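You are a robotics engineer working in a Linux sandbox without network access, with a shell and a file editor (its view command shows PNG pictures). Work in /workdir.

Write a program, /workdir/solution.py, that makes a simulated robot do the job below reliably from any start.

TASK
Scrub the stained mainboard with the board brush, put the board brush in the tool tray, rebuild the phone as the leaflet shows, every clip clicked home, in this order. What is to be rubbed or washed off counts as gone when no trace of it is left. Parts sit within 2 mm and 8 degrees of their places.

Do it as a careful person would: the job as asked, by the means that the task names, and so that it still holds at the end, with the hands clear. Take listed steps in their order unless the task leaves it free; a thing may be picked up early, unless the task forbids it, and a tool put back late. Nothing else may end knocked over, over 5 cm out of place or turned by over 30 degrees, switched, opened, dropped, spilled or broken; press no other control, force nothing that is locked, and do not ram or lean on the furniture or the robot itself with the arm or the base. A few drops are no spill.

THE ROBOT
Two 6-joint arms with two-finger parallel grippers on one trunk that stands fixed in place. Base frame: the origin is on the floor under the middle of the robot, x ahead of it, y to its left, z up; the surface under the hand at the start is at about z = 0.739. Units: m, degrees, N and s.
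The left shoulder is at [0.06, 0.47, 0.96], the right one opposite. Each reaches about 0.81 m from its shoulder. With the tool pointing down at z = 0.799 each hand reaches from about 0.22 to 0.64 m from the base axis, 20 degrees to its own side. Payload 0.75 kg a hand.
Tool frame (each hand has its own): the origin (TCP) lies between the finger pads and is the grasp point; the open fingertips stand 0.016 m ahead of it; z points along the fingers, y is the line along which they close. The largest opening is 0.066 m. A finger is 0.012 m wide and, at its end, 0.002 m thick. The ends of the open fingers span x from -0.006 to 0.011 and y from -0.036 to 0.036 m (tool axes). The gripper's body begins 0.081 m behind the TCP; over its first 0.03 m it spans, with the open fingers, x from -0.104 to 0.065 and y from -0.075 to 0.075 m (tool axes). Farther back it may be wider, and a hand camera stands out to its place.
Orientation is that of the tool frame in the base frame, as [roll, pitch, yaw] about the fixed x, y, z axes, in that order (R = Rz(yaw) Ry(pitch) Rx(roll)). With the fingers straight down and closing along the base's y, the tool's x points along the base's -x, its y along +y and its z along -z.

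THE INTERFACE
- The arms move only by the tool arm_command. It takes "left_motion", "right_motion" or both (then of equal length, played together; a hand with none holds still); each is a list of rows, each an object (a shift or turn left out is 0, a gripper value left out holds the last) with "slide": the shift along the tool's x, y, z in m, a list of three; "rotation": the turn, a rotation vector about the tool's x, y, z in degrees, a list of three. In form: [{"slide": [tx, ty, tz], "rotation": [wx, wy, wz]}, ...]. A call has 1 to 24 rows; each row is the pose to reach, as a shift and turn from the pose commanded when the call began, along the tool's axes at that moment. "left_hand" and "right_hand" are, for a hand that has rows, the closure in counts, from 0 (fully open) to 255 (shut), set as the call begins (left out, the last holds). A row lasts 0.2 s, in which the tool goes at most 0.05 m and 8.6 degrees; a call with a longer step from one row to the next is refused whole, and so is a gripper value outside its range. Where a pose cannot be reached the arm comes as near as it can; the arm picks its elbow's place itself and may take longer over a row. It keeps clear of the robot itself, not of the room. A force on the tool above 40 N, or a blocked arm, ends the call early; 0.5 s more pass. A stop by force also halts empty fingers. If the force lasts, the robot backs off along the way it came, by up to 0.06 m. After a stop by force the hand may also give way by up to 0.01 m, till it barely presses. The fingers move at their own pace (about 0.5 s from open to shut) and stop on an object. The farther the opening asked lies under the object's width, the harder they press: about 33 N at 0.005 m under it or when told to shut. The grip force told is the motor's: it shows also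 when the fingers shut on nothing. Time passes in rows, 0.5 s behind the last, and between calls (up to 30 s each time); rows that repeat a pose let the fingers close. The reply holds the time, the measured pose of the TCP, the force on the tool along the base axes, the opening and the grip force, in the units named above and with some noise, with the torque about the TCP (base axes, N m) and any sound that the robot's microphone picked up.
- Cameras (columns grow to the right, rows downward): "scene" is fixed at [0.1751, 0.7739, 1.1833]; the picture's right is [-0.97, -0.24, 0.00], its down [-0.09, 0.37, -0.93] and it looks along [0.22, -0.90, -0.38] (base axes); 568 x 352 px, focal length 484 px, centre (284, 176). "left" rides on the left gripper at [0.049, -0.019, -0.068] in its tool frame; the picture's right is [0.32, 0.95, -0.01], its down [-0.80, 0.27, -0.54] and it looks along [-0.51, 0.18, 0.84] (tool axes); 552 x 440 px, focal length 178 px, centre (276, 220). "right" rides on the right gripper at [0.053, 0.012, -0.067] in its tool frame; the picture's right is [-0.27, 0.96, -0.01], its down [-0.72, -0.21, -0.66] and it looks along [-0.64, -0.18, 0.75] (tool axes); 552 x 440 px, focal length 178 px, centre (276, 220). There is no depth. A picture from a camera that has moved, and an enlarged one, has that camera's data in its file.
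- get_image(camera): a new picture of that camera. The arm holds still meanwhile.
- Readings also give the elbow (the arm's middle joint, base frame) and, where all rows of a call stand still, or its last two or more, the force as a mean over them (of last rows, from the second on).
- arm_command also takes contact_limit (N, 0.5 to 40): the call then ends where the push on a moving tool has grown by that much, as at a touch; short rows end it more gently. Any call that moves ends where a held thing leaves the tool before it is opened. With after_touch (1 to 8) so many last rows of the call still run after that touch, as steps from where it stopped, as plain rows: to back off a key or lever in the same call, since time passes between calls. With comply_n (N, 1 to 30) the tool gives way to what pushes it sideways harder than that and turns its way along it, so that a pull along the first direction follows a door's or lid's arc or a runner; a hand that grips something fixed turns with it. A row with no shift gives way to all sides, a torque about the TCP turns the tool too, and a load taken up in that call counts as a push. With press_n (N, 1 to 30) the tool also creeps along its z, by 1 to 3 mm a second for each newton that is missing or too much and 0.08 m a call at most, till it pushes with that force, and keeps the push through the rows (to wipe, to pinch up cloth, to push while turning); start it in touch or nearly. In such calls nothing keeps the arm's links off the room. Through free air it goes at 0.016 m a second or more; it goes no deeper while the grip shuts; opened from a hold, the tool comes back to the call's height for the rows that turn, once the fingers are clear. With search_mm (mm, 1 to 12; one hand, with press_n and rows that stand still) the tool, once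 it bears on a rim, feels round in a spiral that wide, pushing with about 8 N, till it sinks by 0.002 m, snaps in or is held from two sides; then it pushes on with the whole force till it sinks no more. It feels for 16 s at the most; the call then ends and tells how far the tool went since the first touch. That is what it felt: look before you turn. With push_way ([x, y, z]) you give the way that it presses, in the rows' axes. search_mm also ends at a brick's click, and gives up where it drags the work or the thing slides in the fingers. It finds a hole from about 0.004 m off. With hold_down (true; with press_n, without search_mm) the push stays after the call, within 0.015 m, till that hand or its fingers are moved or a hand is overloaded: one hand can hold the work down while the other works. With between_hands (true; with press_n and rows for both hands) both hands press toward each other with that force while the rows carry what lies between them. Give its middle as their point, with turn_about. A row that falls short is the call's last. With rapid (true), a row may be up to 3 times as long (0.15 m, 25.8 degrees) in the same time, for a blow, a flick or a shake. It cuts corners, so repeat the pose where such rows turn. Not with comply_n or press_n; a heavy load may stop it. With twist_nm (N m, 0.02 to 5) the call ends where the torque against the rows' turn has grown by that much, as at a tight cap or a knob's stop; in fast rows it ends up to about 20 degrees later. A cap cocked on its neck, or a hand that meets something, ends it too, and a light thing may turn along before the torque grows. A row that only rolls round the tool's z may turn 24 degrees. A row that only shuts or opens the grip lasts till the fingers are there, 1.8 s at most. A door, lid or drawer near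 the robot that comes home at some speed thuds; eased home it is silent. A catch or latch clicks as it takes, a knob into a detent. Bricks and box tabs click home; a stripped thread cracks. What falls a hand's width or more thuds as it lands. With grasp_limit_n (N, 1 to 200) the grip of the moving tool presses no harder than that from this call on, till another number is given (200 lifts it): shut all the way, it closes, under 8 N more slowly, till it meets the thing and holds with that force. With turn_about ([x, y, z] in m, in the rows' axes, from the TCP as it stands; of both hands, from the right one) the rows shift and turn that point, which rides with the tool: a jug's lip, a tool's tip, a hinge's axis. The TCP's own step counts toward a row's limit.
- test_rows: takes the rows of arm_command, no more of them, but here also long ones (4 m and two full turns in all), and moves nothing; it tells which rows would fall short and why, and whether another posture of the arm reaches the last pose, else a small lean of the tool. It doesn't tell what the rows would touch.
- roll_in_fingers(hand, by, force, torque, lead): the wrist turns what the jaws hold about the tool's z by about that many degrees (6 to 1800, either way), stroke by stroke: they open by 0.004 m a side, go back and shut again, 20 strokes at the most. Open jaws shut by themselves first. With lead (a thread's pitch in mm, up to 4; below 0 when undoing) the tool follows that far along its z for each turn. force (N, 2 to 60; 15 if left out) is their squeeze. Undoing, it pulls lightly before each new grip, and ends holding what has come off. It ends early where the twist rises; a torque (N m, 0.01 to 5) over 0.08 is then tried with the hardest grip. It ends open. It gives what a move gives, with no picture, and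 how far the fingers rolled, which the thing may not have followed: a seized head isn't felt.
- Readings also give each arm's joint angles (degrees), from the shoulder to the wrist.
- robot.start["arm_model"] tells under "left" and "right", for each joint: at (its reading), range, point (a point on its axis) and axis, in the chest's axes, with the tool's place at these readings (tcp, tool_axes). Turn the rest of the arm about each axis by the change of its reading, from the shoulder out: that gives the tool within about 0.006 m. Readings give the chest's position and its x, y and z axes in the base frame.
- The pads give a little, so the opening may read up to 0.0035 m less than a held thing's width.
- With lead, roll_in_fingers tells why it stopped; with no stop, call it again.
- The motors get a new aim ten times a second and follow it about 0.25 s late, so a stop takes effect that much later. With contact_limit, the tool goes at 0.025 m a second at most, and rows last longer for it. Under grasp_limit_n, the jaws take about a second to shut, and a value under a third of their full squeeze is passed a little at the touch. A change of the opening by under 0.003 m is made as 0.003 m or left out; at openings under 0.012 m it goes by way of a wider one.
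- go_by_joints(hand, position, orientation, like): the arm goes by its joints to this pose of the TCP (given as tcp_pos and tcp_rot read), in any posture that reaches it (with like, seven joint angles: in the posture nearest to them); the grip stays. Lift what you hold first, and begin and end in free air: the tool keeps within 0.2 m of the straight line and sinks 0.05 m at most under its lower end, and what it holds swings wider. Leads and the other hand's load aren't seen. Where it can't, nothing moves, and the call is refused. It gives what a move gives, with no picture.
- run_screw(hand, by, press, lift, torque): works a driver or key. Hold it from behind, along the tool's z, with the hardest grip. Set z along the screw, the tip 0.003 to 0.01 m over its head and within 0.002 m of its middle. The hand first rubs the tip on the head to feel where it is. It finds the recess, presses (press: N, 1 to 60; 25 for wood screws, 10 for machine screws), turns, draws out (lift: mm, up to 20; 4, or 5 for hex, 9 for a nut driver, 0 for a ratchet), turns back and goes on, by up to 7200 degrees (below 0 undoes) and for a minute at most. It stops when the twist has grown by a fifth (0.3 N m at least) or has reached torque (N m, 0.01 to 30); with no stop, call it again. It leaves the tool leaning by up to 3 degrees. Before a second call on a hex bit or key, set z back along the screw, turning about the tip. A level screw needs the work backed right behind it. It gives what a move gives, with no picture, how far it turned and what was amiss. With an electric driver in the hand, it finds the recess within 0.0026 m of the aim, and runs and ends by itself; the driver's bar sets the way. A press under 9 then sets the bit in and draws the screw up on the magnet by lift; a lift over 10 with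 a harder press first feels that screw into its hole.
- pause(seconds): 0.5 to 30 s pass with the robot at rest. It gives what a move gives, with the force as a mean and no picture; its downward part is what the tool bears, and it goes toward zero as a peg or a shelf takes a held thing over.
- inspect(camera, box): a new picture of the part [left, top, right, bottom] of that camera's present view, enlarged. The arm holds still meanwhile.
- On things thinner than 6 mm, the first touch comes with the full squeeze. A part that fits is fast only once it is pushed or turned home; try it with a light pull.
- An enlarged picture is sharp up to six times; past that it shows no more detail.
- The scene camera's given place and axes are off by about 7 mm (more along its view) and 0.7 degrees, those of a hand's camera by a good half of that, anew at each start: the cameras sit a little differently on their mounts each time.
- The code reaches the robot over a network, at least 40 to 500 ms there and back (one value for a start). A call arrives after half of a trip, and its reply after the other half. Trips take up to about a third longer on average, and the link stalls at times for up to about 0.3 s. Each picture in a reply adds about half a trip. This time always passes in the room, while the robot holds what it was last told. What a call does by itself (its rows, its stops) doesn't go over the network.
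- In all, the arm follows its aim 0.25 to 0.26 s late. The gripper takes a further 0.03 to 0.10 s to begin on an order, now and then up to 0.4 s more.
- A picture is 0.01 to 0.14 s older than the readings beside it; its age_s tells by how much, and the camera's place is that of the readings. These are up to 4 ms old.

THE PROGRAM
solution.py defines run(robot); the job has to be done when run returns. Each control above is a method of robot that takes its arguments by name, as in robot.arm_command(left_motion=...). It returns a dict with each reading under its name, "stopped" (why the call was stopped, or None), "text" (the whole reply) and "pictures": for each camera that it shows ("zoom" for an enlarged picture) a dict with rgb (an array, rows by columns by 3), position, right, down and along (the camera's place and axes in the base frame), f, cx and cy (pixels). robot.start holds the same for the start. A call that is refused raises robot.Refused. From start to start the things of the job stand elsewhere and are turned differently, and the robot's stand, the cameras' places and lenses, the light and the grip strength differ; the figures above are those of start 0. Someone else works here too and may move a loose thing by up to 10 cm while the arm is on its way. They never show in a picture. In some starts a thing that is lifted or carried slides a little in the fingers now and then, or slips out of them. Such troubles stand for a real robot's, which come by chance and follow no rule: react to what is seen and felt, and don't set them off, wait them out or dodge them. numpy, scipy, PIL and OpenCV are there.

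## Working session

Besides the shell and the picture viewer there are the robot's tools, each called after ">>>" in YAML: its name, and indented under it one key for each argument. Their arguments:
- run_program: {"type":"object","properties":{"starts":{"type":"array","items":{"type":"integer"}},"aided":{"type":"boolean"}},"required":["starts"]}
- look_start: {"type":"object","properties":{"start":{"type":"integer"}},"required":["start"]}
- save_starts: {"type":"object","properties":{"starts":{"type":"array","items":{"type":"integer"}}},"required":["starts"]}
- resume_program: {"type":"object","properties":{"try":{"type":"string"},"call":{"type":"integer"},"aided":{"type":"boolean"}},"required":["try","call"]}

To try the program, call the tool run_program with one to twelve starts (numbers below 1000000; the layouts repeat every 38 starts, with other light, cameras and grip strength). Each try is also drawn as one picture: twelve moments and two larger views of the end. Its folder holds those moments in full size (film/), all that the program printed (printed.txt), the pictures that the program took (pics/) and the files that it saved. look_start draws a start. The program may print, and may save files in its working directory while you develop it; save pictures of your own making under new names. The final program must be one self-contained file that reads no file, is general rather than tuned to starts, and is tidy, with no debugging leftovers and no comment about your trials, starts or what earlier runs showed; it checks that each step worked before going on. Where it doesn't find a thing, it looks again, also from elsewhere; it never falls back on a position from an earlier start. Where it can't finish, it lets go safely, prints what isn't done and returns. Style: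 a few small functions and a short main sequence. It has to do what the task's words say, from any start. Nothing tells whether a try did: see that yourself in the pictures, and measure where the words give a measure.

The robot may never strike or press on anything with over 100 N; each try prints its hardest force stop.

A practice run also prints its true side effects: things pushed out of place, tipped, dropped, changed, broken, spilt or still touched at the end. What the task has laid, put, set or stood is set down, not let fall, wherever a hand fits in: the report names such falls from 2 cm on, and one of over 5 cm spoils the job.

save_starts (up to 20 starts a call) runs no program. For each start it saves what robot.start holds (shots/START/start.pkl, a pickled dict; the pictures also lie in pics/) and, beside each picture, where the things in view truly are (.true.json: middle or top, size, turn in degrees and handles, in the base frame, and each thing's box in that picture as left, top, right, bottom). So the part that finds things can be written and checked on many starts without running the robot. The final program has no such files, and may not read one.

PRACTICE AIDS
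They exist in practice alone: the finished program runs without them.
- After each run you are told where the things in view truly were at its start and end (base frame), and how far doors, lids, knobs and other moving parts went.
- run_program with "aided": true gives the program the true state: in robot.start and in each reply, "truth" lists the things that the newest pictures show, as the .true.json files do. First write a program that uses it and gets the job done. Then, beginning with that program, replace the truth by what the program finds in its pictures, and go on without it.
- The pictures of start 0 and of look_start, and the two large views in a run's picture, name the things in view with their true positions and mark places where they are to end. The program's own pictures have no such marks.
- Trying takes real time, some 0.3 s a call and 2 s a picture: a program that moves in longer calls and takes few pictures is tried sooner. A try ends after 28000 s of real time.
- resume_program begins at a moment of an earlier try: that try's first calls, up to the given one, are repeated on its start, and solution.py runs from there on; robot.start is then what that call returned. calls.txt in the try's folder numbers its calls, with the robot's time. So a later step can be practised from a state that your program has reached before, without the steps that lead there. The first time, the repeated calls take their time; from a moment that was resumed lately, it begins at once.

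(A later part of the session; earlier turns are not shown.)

>>> run_program:
  starts: [154,158,159,160,161,164,167,168,171,178,180,181]
  aided: true

```text
start 154: the program ran to its end; ended at 438 s after 339 calls; force stops 0; side effects: none; picture: runs/042_start154/film.png
truly, at the start (base frame, m): board brush middle [0.33, -0.02, 0.748], turned -95.0 degrees; stained mainboard middle [0.451, 0.106, 0.755], turned -101.0 degrees; tool tray top [0.24, -0.353, 0.744], turned -109.0 degrees; earpiece middle [0.54, -0.045, 0.755], turned 66.0 degrees; coin motor middle [0.48, -0.028, 0.755], turned 76.0 degrees; charging board middle [0.479, 0.03, 0.755], turned 67.0 degrees; flat battery middle [0.411, -0.424, 0.755], turned 58.0 degrees; main camera middle [0.514, 0.232, 0.743], turned 80.0 degrees; wide camera middle [0.614, 0.085, 0.743], turned -94.0 degrees; selfie camera middle [0.55, 0.01, 0.755], turned -101.0 degrees; loudspeaker middle [0.413, 0.034, 0.755], turned -114.0 degrees; link ribbon middle [0.33, -0.403, 0.753], turned 78.0 degrees; board shield middle [0.335, -0.515, 0.753], turned 83.0 degrees; fingerprint sensor middle [0.405, -0.017, 0.754], turned -101.0 degrees; back cover middle [0.478, -0.496, 0.756], turned -116.0 degrees; camera bezel middle [0.398, -0.534, 0.753], turned 73.0 degrees
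truly, at the end (base frame, m): board brush middle [0.244, -0.352, 0.752], turned -108.0 degrees; stained mainboard middle [0.451, 0.106, 0.755], turned -101.0 degrees; tool tray top [0.24, -0.353, 0.744], turned -109.0 degrees; charging board middle [0.479, 0.03, 0.755], turned 67.0 degrees; flat battery middle [0.411, -0.424, 0.755], turned 58.0 degrees; main camera middle [0.514, 0.232, 0.743], turned 80.0 degrees; loudspeaker middle [0.413, 0.034, 0.755], turned -114.0 degrees; link ribbon middle [0.33, -0.403, 0.753], turned 78.0 degrees; board shield middle [0.335, -0.515, 0.753], turned 83.0 degrees; fingerprint sensor middle [0.405, -0.017, 0.754], turned -101.0 degrees; back cover middle [0.478, -0.496, 0.756], turned -116.0 degrees; camera bezel middle [0.398, -0.534, 0.753], turned 73.0 degrees; tool tray middle [0.24, -0.353, 0.75], turned -109.0 degrees; large parts tray middle [0.403, -0.477, 0.748], turned -102.0 degrees; phone frame middle [0.453, -0.208, 0.765], turned -54.0 degrees; phone jig middle [0.453, -0.208, 0.753], turned -54.0 degrees

start 158: the program ran to its end; ended at 551 s after 391 calls; force stops 0; side effects: none; picture: runs/042_start158/film.png
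truly, at the start (base frame, m): board brush middle [0.297, 0.163, 0.746], turned -87.0 degrees; stained mainboard middle [0.393, 0.324, 0.753], turned -68.0 degrees; tool tray top [0.363, -0.141, 0.742], turned -81.0 degrees; coin motor middle [0.49, 0.222, 0.753], turned 103.0 degrees; charging board middle [0.455, 0.266, 0.754], turned -58.0 degrees; flat battery middle [0.543, -0.145, 0.754], turned -76.0 degrees; main camera middle [0.252, 0.15, 0.742], turned -59.0 degrees; wide camera middle [0.318, 0.267, 0.742], turned -46.0 degrees; selfie camera middle [0.528, 0.297, 0.754], turned -68.0 degrees; loudspeaker middle [0.404, 0.244, 0.754], turned -43.0 degrees; link ribbon middle [0.458, -0.152, 0.752], turned 98.0 degrees; board shield middle [0.501, -0.262, 0.752], turned 127.0 degrees; fingerprint sensor middle [0.422, 0.199, 0.753], turned 109.0 degrees; back cover middle [0.631, -0.194, 0.755], turned 92.0 degrees; camera bezel middle [0.572, -0.254, 0.752], turned 76.0 degrees; tool tray middle [0.363, -0.141, 0.748], turned -81.0 degrees
truly, at the end (base frame, m): board brush middle [0.367, -0.145, 0.75], turned -81.0 degrees; stained mainboard middle [0.393, 0.324, 0.753], turned -68.0 degrees; tool tray top [0.363, -0.141, 0.743], turned -81.0 degrees; earpiece middle [0.548, 0.25, 0.753], turned 112.0 degrees; coin motor middle [0.491, 0.222, 0.753], turned 103.0 degrees; charging board middle [0.455, 0.266, 0.754], turned -58.0 degrees; flat battery middle [0.543, -0.145, 0.754], turned -76.0 degrees; main camera middle [0.252, 0.15, 0.742], turned -59.0 degrees; wide camera middle [0.318, 0.267, 0.742], turned -46.0 degrees; loudspeaker middle [0.404, 0.244, 0.754], turned -44.0 degrees; link ribbon middle [0.458, -0.152, 0.752], turned 98.0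 degrees; board shield middle [0.501, -0.262, 0.752], turned 127.0 degrees; back cover middle [0.631, -0.194, 0.755], turned 92.0 degrees; camera bezel middle [0.572, -0.254, 0.752], turned 76.0 degrees; small parts tray middle [0.454, 0.295, 0.746], turned -68.0 degrees; screen cloth middle [0.483, 0.555, 0.76], its own corners [[0.582, 0.584, 0.745], [0.54, 0.595, 0.74], [0.386, 0.604, 0.74], [0.518, 0.456, 0.746]], 24% lying open

start 159: the program ran to its end; ended at 614 s after 448 calls; force stops 0; side effects: none; picture: runs/042_start159/film.png
truly, at the start (base frame, m): board brush middle [0.303, 0.071, 0.754], turned -95.0 degrees; stained mainboard middle [0.486, 0.209, 0.761], turned -96.0 degrees; tool tray top [0.279, -0.234, 0.75], turned -103.0 degrees; charging board middle [0.517, 0.129, 0.762], turned -83.0 degrees; flat battery middle [0.432, -0.315, 0.762], turned 90.0 degrees; main camera middle [0.602, -0.024, 0.75], turned 107.0 degrees; loudspeaker middle [0.455, 0.14, 0.762], turned -120.0 degrees; link ribbon middle [0.358, -0.316, 0.76], turned -91.0 degrees; board shield middle [0.385, -0.425, 0.76], turned -87.0 degrees; fingerprint sensor middle [0.45, 0.083, 0.761], turned -96.0 degrees; back cover middle [0.506, -0.369, 0.763], turned 73.0 degrees; camera bezel middle [0.443, -0.425, 0.761], turned 93.0 degrees; phone frame middle [0.473, -0.094, 0.771], turned -88.0 degrees; phone jig middle [0.473, -0.094, 0.76], turned -88.0 degrees; tool tray middle [0.279, -0.234, 0.756], turned -103.0 degrees; small parts tray middle [0.526, 0.155, 0.754], turned -96.0 degrees
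truly, at the end (base frame, m): board brush middle [0.273, -0.239, 0.758], turned -104.0 degrees; stained mainboard middle [0.486, 0.209, 0.761], turned -96.0 degrees; tool tray top [0.279, -0.234, 0.75], turned -103.0 degrees; charging board middle [0.518, 0.129, 0.762], turned -83.0 degrees; flat battery middle [0.432, -0.315, 0.762], turned 90.0 degrees; main camera middle [0.602, -0.024, 0.75], turned 107.0 degrees; wide camera middle [0.391, 0.341, 0.75], turned 104.0 degrees; loudspeaker middle [0.456, 0.14, 0.762], turned -120.0 degrees; link ribbon middle [0.358, -0.316, 0.76], turned -91.0 degrees; board shield middle [0.385, -0.425, 0.76], turned -87.0 degrees; fingerprint sensor middle [0.45, 0.082, 0.761], turned -96.0 degrees; back cover middle [0.506, -0.369, 0.763], turned 73.0 degrees; camera bezel middle [0.443, -0.425, 0.761], turned 93.0 degrees; tool tray middle [0.279, -0.234, 0.756], turned -103.0 degrees; large parts tray middle [0.437, -0.37, 0.755], turned -91.0 degrees; phone frame middle [0.473, -0.094, 0.771], turned -88.0 degrees

start 160: the program ran to its end; ended at 459 s after 346 calls; force stops 0; side effects: none; picture: runs/042_start160/film.png
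truly, at the start (base frame, m): board brush middle [0.315, 0.104, 0.755], turned -83.0 degrees; stained mainboard middle [0.425, 0.298, 0.762], turned -79.0 degrees; tool tray top [0.315, -0.17, 0.751], turned -87.0 degrees; charging board middle [0.479, 0.228, 0.762], turned -106.0 degrees; flat battery middle [0.494, -0.207, 0.763], turned -68.0 degrees; main camera middle [0.244, 0.343, 0.75], turned 83.0 degrees; loudspeaker middle [0.418, 0.219, 0.762], turned 94.0 degrees; link ribbon middle [0.414, -0.214, 0.761], turned 96.0 degrees; board shield middle [0.453, -0.321, 0.761], turned -80.0 degrees; fingerprint sensor middle [0.426, 0.166, 0.761], turned -79.0 degrees; back cover middle [0.584, -0.254, 0.764], turned 98.0 degrees; camera bezel middle [0.521, -0.314, 0.761], turned -69.0 degrees; tool tray middle [0.315, -0.17, 0.757], turned -87.0 degrees; phone frame middle [0.489, 0.001, 0.772], turned -89.0 degrees; phone jig middle [0.489, 0.001, 0.76], turned -89.0 degrees; large parts tray middle [0.506, -0.262, 0.756], turned -84.0 degrees
truly, at the end (base frame, m): board brush middle [0.319, -0.171, 0.759], turned -87.0 degrees; stained mainboard middle [0.426, 0.298, 0.762], turned -79.0 degrees; tool tray top [0.315, -0.17, 0.751], turned -87.0 degrees; charging board middle [0.48, 0.227, 0.762], turned -106.0 degrees; flat battery middle [0.494, -0.207, 0.763], turned -68.0 degrees; loudspeaker middle [0.418, 0.218, 0.762], turned 94.0 degrees; link ribbon middle [0.414, -0.214, 0.761], turned 96.0 degrees; board shield middle [0.453, -0.321, 0.761], turned -80.0 degrees; fingerprint sensor middle [0.427, 0.166, 0.761], turned -79.0 degrees; back cover middle [0.584, -0.254, 0.764], turned 98.0 degrees; camera bezel middle [0.521, -0.314, 0.761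], turned -69.0 degrees; tool tray middle [0.315, -0.17, 0.757], turned -87.0 degrees; large parts tray middle [0.506, -0.262, 0.756], turned -84.0 degrees; small parts tray middle [0.479, 0.257, 0.755], turned -79.0 degrees; phone frame middle [0.489, 0.001, 0.772], turned -89.0 degrees; screen cloth middle [0.543, 0.505, 0.769], its own corners [[0.645, 0.52, 0.754], [0.606, 0.537, 0.749], [0.454, 0.567, 0.748], [0.564, 0.403, 0.754]], 24% lying open

start 161: the program ran to its end; ended at 625 s after 373 calls; force stops 0; side effects: none; picture: runs/042_start161/film.png
truly, at the start (base frame, m): board brush middle [0.331, 0.048, 0.756], turned -60.0 degrees; stained mainboard middle [0.418, 0.248, 0.763], turned -82.0 degrees; tool tray top [0.354, -0.233, 0.752], turned -76.0 degrees; charging board middle [0.471, 0.184, 0.763], turned -90.0 degrees; flat battery middle [0.533, -0.253, 0.764], turned 103.0 degrees; main camera middle [0.432, 0.227, 0.755], turned -116.0 degrees; wide camera middle [0.365, 0.236, 0.755], turned 28.0 degrees; loudspeaker middle [0.409, 0.17, 0.763], turned 87.0 degrees; link ribbon middle [0.462, -0.28, 0.763], turned 105.0 degrees; board shield middle [0.52, -0.372, 0.762], turned -54.0 degrees; fingerprint sensor middle [0.415, 0.117, 0.762], turned -81.0 degrees; back cover middle [0.623, -0.288, 0.766], turned 92.0 degrees; camera bezel middle [0.576, -0.359, 0.763], turned -81.0 degrees; phone frame middle [0.486, -0.05, 0.773], turned -74.0 degrees; tool tray middle [0.354, -0.233, 0.758], turned -76.0 degrees; phone jig middle [0.486, -0.05, 0.761], turned -74.0 degrees
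truly, at the end (base frame, m): board brush middle [0.358, -0.235, 0.76], turned -76.0 degrees; stained mainboard middle [0.42, 0.248, 0.763], turned -81.0 degrees; tool tray top [0.354, -0.233, 0.752], turned -76.0 degrees; earpiece middle [0.556, 0.136, 0.763], turned 94.0 degrees; charging board middle [0.472, 0.183, 0.763], turned -90.0 degrees; flat battery middle [0.533, -0.253, 0.764], turned 103.0 degrees; main camera middle [0.433, 0.227, 0.755], turned -116.0 degrees; wide camera middle [0.367, 0.236, 0.755], turned 28.0 degrees; selfie camera middle [0.492, 0.129, 0.763], turned -70.0 degrees; loudspeaker middle [0.41, 0.169, 0.763], turned 87.0 degrees; link ribbon middle [0.462, -0.28, 0.763], turned 105.0 degrees; board shield middle [0.52, -0.372, 0.762], turned -54.0 degrees; fingerprint sensor middle [0.416, 0.116, 0.762], turned -81.0 degrees; back cover middle [0.623, -0.288, 0.766], turned 92.0 degrees; camera bezel middle [0.576, -0.359, 0.763], turned -81.0 degrees; tool tray middle [0.354, -0.233, 0.758], turned -76.0 degrees

start 164: the program ran to its end; ended at 515 s after 385 calls; force stops 0; side effects: none; picture: runs/042_start164/film.png
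truly, at the start (base frame, m): board brush middle [0.428, 0.074, 0.748], turned -98.0 degrees; stained mainboard middle [0.563, 0.269, 0.755], turned -90.0 degrees; tool tray top [0.398, -0.201, 0.745], turned -103.0 degrees; earpiece middle [0.678, 0.14, 0.755], turned -90.0 degrees; coin motor middle [0.621, 0.14, 0.755], turned 74.0 degrees; charging board middle [0.601, 0.194, 0.756], turned -78.0 degrees; flat battery middle [0.576, -0.243, 0.756], turned -100.0 degrees; main camera middle [0.439, 0.21, 0.744], turned -66.0 degrees; wide camera middle [0.516, 0.3, 0.748], turned 92.0 degrees; loudspeaker middle [0.535, 0.197, 0.756], turned -100.0 degrees; link ribbon middle [0.493, -0.239, 0.754], turned 90.0 degrees; board shield middle [0.526, -0.359, 0.754], turned -101.0 degrees; fingerprint sensor middle [0.54, 0.14, 0.755], turned -90.0 degrees; back cover middle [0.662, -0.301, 0.757], turned -102.0 degrees; camera bezel middle [0.589, -0.356, 0.754], turned 60.0 degrees; tool tray middle [0.398, -0.201, 0.751], turned -103.0 degrees
truly, at the end (base frame, m): board brush middle [0.406, -0.202, 0.753], turned -104.0 degrees; stained mainboard middle [0.563, 0.27, 0.755], turned -90.0 degrees; tool tray top [0.398, -0.201, 0.745], turned -103.0 degrees; charging board middle [0.601, 0.194, 0.756], turned -78.0 degrees; flat battery middle [0.576, -0.243, 0.756], turned -100.0 degrees; main camera middle [0.439, 0.21, 0.744], turned -66.0 degrees; wide camera middle [0.517, 0.3, 0.748], turned 91.0 degrees; loudspeaker middle [0.535, 0.197, 0.756], turned -100.0 degrees; link ribbon middle [0.493, -0.239, 0.754], turned 90.0 degrees; board shield middle [0.526, -0.359, 0.754], turned -101.0 degrees; fingerprint sensor middle [0.541, 0.14, 0.755],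 turned -90.0 degrees; back cover middle [0.662, -0.301, 0.757], turned -102.0 degrees; camera bezel middle [0.589, -0.356, 0.754], turned 60.0 degrees; tool tray middle [0.398, -0.201, 0.751], turned -103.0 degrees; large parts tray middle [0.583, -0.297, 0.749], turned -90.0 degrees; phone frame middle [0.57, -0.039, 0.765], turned -83.0 degrees

start 167: the program ran to its end; ended at 491 s after 361 calls; force stops 0; side effects: none; picture: runs/042_start167/film.png
truly, at the start (base frame, m): board brush middle [0.303, 0.051, 0.754], turned -82.0 degrees; stained mainboard middle [0.389, 0.27, 0.761], turned -74.0 degrees; tool tray top [0.358, -0.179, 0.75], turned -80.0 degrees; charging board middle [0.45, 0.206, 0.761], turned 111.0 degrees; flat battery middle [0.549, -0.231, 0.763], turned -67.0 degrees; main camera middle [0.487, 0.244, 0.754], turned 155.0 degrees; loudspeaker middle [0.388, 0.19, 0.762], turned -73.0 degrees; link ribbon middle [0.473, -0.25, 0.761], turned 102.0 degrees; board shield middle [0.527, -0.346, 0.761], turned 99.0 degrees; fingerprint sensor middle [0.401, 0.135, 0.76], turned -69.0 degrees; back cover middle [0.639, -0.275, 0.765], turned -90.0 degrees; camera bezel middle [0.591, -0.337, 0.761], turned -82.0 degrees; small parts tray middle [0.446, 0.235, 0.754], turned -74.0 degrees; tool tray middle [0.358, -0.179, 0.756], turned -80.0 degrees; phone frame middle [0.496, -0.02, 0.771], turned -116.0 degrees; phone jig middle [0.496, -0.02, 0.76], turned -116.0 degrees
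truly, at the end (base frame, m): board brush middle [0.354, -0.181, 0.758], turned -82.0 degrees; stained mainboard middle [0.39, 0.271, 0.761], turned -74.0 degrees; tool tray top [0.358, -0.179, 0.75], turned -80.0 degrees; charging board middle [0.451, 0.206, 0.761], turned 111.0 degrees; flat battery middle [0.549, -0.231, 0.763], turned -67.0 degrees; main camera middle [0.488, 0.243, 0.754], turned 155.0 degrees; loudspeaker middle [0.389, 0.189, 0.762], turned -73.0 degrees; link ribbon middle [0.473, -0.25, 0.761], turned 102.0 degrees; board shield middle [0.527, -0.346, 0.761], turned 99.0 degrees; fingerprint sensor middle [0.401, 0.135, 0.76], turned -69.0 degrees; back cover middle [0.639, -0.275, 0.765], turned -90.0 degrees; camera bezel middle [0.591, -0.337, 0.761], turned -82.0 degrees; tool tray middle [0.358, -0.179, 0.756], turned -80.0 degrees; large parts tray middle [0.567, -0.286, 0.755], turned -78.0 degrees; screen cloth middle [0.467, 0.484, 0.768], its own corners [[0.565, 0.517, 0.753], [0.523, 0.526, 0.748], [0.368, 0.528, 0.747], [0.507, 0.387, 0.753]], 24% lying open; small parts tray middle [0.447, 0.235, 0.754], turned -74.0 degrees

start 168: the program ran to its end; ended at 530 s after 357 calls; force stops 0; side effects: none; picture: runs/042_start168/film.png
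truly, at the start (base frame, m): board brush middle [0.386, 0.091, 0.75], turned -90.0 degrees; stained mainboard middle [0.505, 0.31, 0.757], turned -87.0 degrees; tool tray top [0.391, -0.138, 0.746], turned -87.0 degrees; charging board middle [0.547, 0.234, 0.757], turned 83.0 degrees; flat battery middle [0.562, -0.203, 0.758], turned 90.0 degrees; main camera middle [0.587, 0.331, 0.749], turned 168.0 degrees; wide camera middle [0.437, 0.062, 0.745], turned 53.0 degrees; loudspeaker middle [0.488, 0.236, 0.757], turned -73.0 degrees; link ribbon middle [0.48, -0.209, 0.756], turned 91.0 degrees; board shield middle [0.511, -0.313, 0.756], turned 67.0 degrees; fingerprint sensor middle [0.49, 0.181, 0.756], turned 117.0 degrees; back cover middle [0.637, -0.262, 0.759], turned 82.0 degrees; camera bezel middle [0.572, -0.313, 0.756], turned 77.0 degrees; tool tray middle [0.391, -0.138, 0.752], turned -87.0 degrees; phone frame middle [0.544, 0.004, 0.766], turned -101.0 degrees; small parts tray middle [0.552, 0.262, 0.749], turned -87.0 degrees
truly, at the end (base frame, m): board brush middle [0.393, -0.139, 0.754], turned -86.0 degrees; stained mainboard middle [0.504, 0.31, 0.757], turned -87.0 degrees; tool tray top [0.391, -0.138, 0.746], turned -87.0 degrees; charging board middle [0.547, 0.234, 0.757], turned 83.0 degrees; flat battery middle [0.562, -0.203, 0.758], turned 90.0 degrees; main camera middle [0.587, 0.331, 0.749], turned 168.0 degrees; wide camera middle [0.437, 0.062, 0.745], turned 53.0 degrees; loudspeaker middle [0.488, 0.236, 0.757], turned -73.0 degrees; link ribbon middle [0.48, -0.209, 0.756], turned 91.0 degrees; board shield middle [0.511, -0.313, 0.756], turned 67.0 degrees; fingerprint sensor middle [0.49, 0.181, 0.756], turned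 117.0 degrees; back cover middle [0.637, -0.262, 0.759], turned 82.0 degrees; camera bezel middle [0.572, -0.313, 0.756], turned 77.0 degrees; tool tray middle [0.391, -0.138, 0.752], turned -87.0 degrees; large parts tray middle [0.563, -0.262, 0.751], turned -89.0 degrees; phone frame middle [0.544, 0.004, 0.766], turned -101.0 degrees

start 171: the program ran to its end; ended at 552 s after 384 calls; force stops 0; side effects: none; picture: runs/042_start171/film.png
truly, at the start (base frame, m): board brush middle [0.34, 0.102, 0.747], turned -76.0 degrees; stained mainboard middle [0.414, 0.317, 0.754], turned -78.0 degrees; tool tray top [0.381, -0.151, 0.743], turned -83.0 degrees; earpiece middle [0.553, 0.214, 0.754], turned -78.0 degrees; coin motor middle [0.492, 0.2, 0.754], turned 86.0 degrees; charging board middle [0.464, 0.254, 0.754], turned 94.0 degrees; flat battery middle [0.569, -0.194, 0.754], turned -108.0 degrees; main camera middle [0.593, 0.077, 0.742], turned -62.0 degrees; wide camera middle [0.519, 0.149, 0.742], turned 179.0 degrees; selfie camera middle [0.541, 0.265, 0.754], turned -71.0 degrees; loudspeaker middle [0.409, 0.241, 0.754], turned 111.0 degrees; link ribbon middle [0.483, -0.206, 0.753], turned 99.0 degrees; board shield middle [0.535, -0.313, 0.753], turned 108.0 degrees; fingerprint sensor middle [0.419, 0.184, 0.753], turned 85.0 degrees; back cover middle [0.656, -0.234, 0.756], turned -93.0 degrees; camera bezel middle [0.592, -0.306, 0.753], turned -92.0 degrees
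truly, at the end (base frame, m): board brush middle [0.389, -0.151, 0.751], turned -83.0 degrees; stained mainboard middle [0.415, 0.317, 0.754], turned -78.0 degrees; tool tray top [0.381, -0.151, 0.743], turned -83.0 degrees; earpiece middle [0.554, 0.213, 0.754], turned -78.0 degrees; charging board middle [0.465, 0.254, 0.754], turned 94.0 degrees; flat battery middle [0.569, -0.194, 0.754], turned -108.0 degrees; main camera middle [0.593, 0.077, 0.742], turned -62.0 degrees; wide camera middle [0.519, 0.149, 0.742], turned 179.0 degrees; loudspeaker middle [0.41, 0.241, 0.754], turned 111.0 degrees; link ribbon middle [0.483, -0.206, 0.753], turned 99.0 degrees; board shield middle [0.535, -0.313, 0.753], turned 108.0 degrees; fingerprint sensor middle [0.42, 0.183, 0.753], turned 84.0 degrees; back cover middle [0.656, -0.234, 0.756], turned -93.0 degrees; camera bezel middle [0.592, -0.306, 0.753], turned -92.0 degrees; tool tray middle [0.381, -0.151, 0.75], turned -83.0 degrees; large parts tray middle [0.578, -0.249, 0.748], turned -81.0 degrees

start 178: the program ran to its end; ended at 721 s after 468 calls; force stops 0; side effects: none; picture: runs/042_start178/film.png
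truly, at the start (base frame, m): board brush middle [0.303, -0.033, 0.743], turned -89.0 degrees; stained mainboard middle [0.416, 0.174, 0.75], turned -94.0 degrees; tool tray top [0.226, -0.281, 0.739], turned -95.0 degrees; earpiece middle [0.523, 0.038, 0.75], turned -94.0 degrees; coin motor middle [0.526, 0.091, 0.75], turned -102.0 degrees; charging board middle [0.451, 0.092, 0.75], turned 68.0 degrees; flat battery middle [0.416, -0.339, 0.75], turned -97.0 degrees; main camera middle [0.524, 0.133, 0.746], turned 154.0 degrees; selfie camera middle [0.462, 0.039, 0.75], turned -100.0 degrees; loudspeaker middle [0.387, 0.104, 0.75], turned -77.0 degrees; link ribbon middle [0.333, -0.335, 0.749], turned 87.0 degrees; board shield middle [0.359, -0.451, 0.748], turned 108.0 degrees; fingerprint sensor middle [0.385, 0.047, 0.749], turned -94.0 degrees; back cover middle [0.5, -0.403, 0.752], turned 77.0 degrees; camera bezel middle [0.427, -0.46, 0.749], turned 94.0 degrees; phone frame middle [0.426, -0.143, 0.76], turned -91.0 degrees
truly, at the end (base frame, m): board brush middle [0.23, -0.283, 0.747], turned -95.0 degrees; stained mainboard middle [0.417, 0.174, 0.75], turned -94.0 degrees; tool tray top [0.226, -0.281, 0.739], turned -95.0 degrees; charging board middle [0.452, 0.091, 0.75], turned 68.0 degrees; flat battery middle [0.416, -0.339, 0.75], turned -97.0 degrees; main camera middle [0.525, 0.132, 0.745], turned 158.0 degrees; wide camera middle [0.514, -0.106, 0.738], turned 1.0 degrees; loudspeaker middle [0.388, 0.103, 0.75], turned -77.0 degrees; link ribbon middle [0.333, -0.335, 0.749], turned 87.0 degrees; board shield middle [0.359, -0.451, 0.748], turned 108.0 degrees; fingerprint sensor middle [0.386, 0.046, 0.749], turned -94.0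 degrees; back cover middle [0.5, -0.403, 0.752], turned 77.0 degrees; camera bezel middle [0.427, -0.46, 0.749], turned 94.0 degrees; tool tray middle [0.226, -0.281, 0.745], turned -95.0 degrees; large parts tray middle [0.421, -0.399, 0.743], turned -93.0 degrees; phone frame middle [0.426, -0.143, 0.76], turned -91.0 degrees

start 180: the program ran to its end; ended at 491 s after 328 calls; force stops 0; side effects: none; picture: runs/042_start180/film.png
truly, at the start (base frame, m): board brush middle [0.338, 0.07, 0.75], turned -124.0 degrees; stained mainboard middle [0.472, 0.273, 0.757], turned -90.0 degrees; tool tray top [0.328, -0.196, 0.747], turned -86.0 degrees; charging board middle [0.515, 0.2, 0.758], turned 76.0 degrees; flat battery middle [0.525, -0.239, 0.757], turned 90.0 degrees; wide camera middle [0.346, 0.244, 0.746], turned 122.0 degrees; loudspeaker middle [0.447, 0.195, 0.758], turned -117.0 degrees; link ribbon middle [0.444, -0.247, 0.756], turned 93.0 degrees; board shield middle [0.481, -0.362, 0.756], turned -66.0 degrees; fingerprint sensor middle [0.45, 0.143, 0.757], turned -90.0 degrees; back cover middle [0.606, -0.296, 0.759], turned 85.0 degrees; camera bezel middle [0.545, -0.352, 0.756], turned 87.0 degrees; tool tray middle [0.328, -0.196, 0.753], turned -86.0 degrees; phone frame middle [0.508, -0.037, 0.767], turned -108.0 degrees; phone jig middle [0.508, -0.037, 0.756], turned -108.0 degrees; small parts tray middle [0.517, 0.223, 0.75], turned -90.0 degrees
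truly, at the end (base frame, m): board brush middle [0.33, -0.199, 0.755], turned -86.0 degrees; stained mainboard middle [0.471, 0.273, 0.757], turned -90.0 degrees; tool tray top [0.328, -0.196, 0.747], turned -86.0 degrees; charging board middle [0.515, 0.2, 0.758], turned 76.0 degrees; flat battery middle [0.525, -0.239, 0.757], turned 90.0 degrees; main camera middle [0.599, 0.113, 0.753], turned 26.0 degrees; wide camera middle [0.346, 0.244, 0.746], turned 122.0 degrees; loudspeaker middle [0.448, 0.195, 0.758], turned -117.0 degrees; link ribbon middle [0.444, -0.247, 0.756], turned 93.0 degrees; board shield middle [0.481, -0.362, 0.756], turned -66.0 degrees; fingerprint sensor middle [0.45, 0.143, 0.757], turned -90.0 degrees; back cover middle [0.606, -0.296, 0.759], turned 85.0 degrees; camera bezel middle [0.545, -0.352, 0.756], turned 87.0 degrees; tool tray middle [0.328, -0.196, 0.753], turned -86.0 degrees; large parts tray middle [0.534, -0.298, 0.751], turned -87.0 degrees; phone frame middle [0.508, -0.037, 0.767], turned -108.0 degrees

start 181: the program ran to its end; ended at 493 s after 342 calls; force stops 0; side effects: none; picture: runs/042_start181/film.png
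truly, at the start (base frame, m): board brush middle [0.339, 0.03, 0.742], turned -89.0 degrees; stained mainboard middle [0.527, 0.224, 0.748], turned -87.0 degrees; tool tray top [0.39, -0.263, 0.738], turned -91.0 degrees; charging board middle [0.572, 0.147, 0.749], turned 117.0 degrees; flat battery middle [0.578, -0.282, 0.749], turned -89.0 degrees; main camera middle [0.489, 0.13, 0.741], turned -15.0 degrees; loudspeaker middle [0.51, 0.151, 0.749], turned 77.0 degrees; link ribbon middle [0.492, -0.288, 0.747], turned -86.0 degrees; board shield middle [0.532, -0.406, 0.747], turned 112.0 degrees; back cover middle [0.662, -0.332, 0.75], turned 98.0 degrees; camera bezel middle [0.606, -0.396, 0.748], turned -73.0 degrees; tool tray middle [0.39, -0.263, 0.744], turned -91.0 degrees; phone frame middle [0.567, -0.082, 0.758], turned -137.0 degrees; phone jig middle [0.567, -0.082, 0.747], turned -137.0 degrees; small parts tray middle [0.574, 0.177, 0.741], turned -87.0 degrees; large parts tray middle [0.589, -0.338, 0.742], turned -85.0 degrees
truly, at the end (base frame, m): board brush middle [0.385, -0.266, 0.746], turned -91.0 degrees; stained mainboard middle [0.527, 0.224, 0.748], turned -87.0 degrees; tool tray top [0.39, -0.263, 0.738], turned -91.0 degrees; charging board middle [0.572, 0.146, 0.749], turned 117.0 degrees; flat battery middle [0.578, -0.282, 0.749], turned -89.0 degrees; main camera middle [0.49, 0.129, 0.741], turned -15.0 degrees; wide camera middle [0.508, 0.076, 0.743], turned 14.0 degrees; loudspeaker middle [0.51, 0.151, 0.749], turned 77.0 degrees; link ribbon middle [0.492, -0.288, 0.747], turned -86.0 degrees; board shield middle [0.532, -0.406, 0.747], turned 112.0 degrees; fingerprint sensor middle [0.512, 0.094, 0.748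], turned -89.0 degrees; back cover middle [0.662, -0.332, 0.75], turned 98.0 degrees; camera bezel middle [0.606, -0.396, 0.748], turned -73.0 degrees; tool tray middle [0.39, -0.263, 0.744], turned -91.0 degrees; large parts tray middle [0.589, -0.338, 0.742], turned -85.0 degrees; phone frame middle [0.567, -0.082, 0.758], turned -137.0 degrees
```

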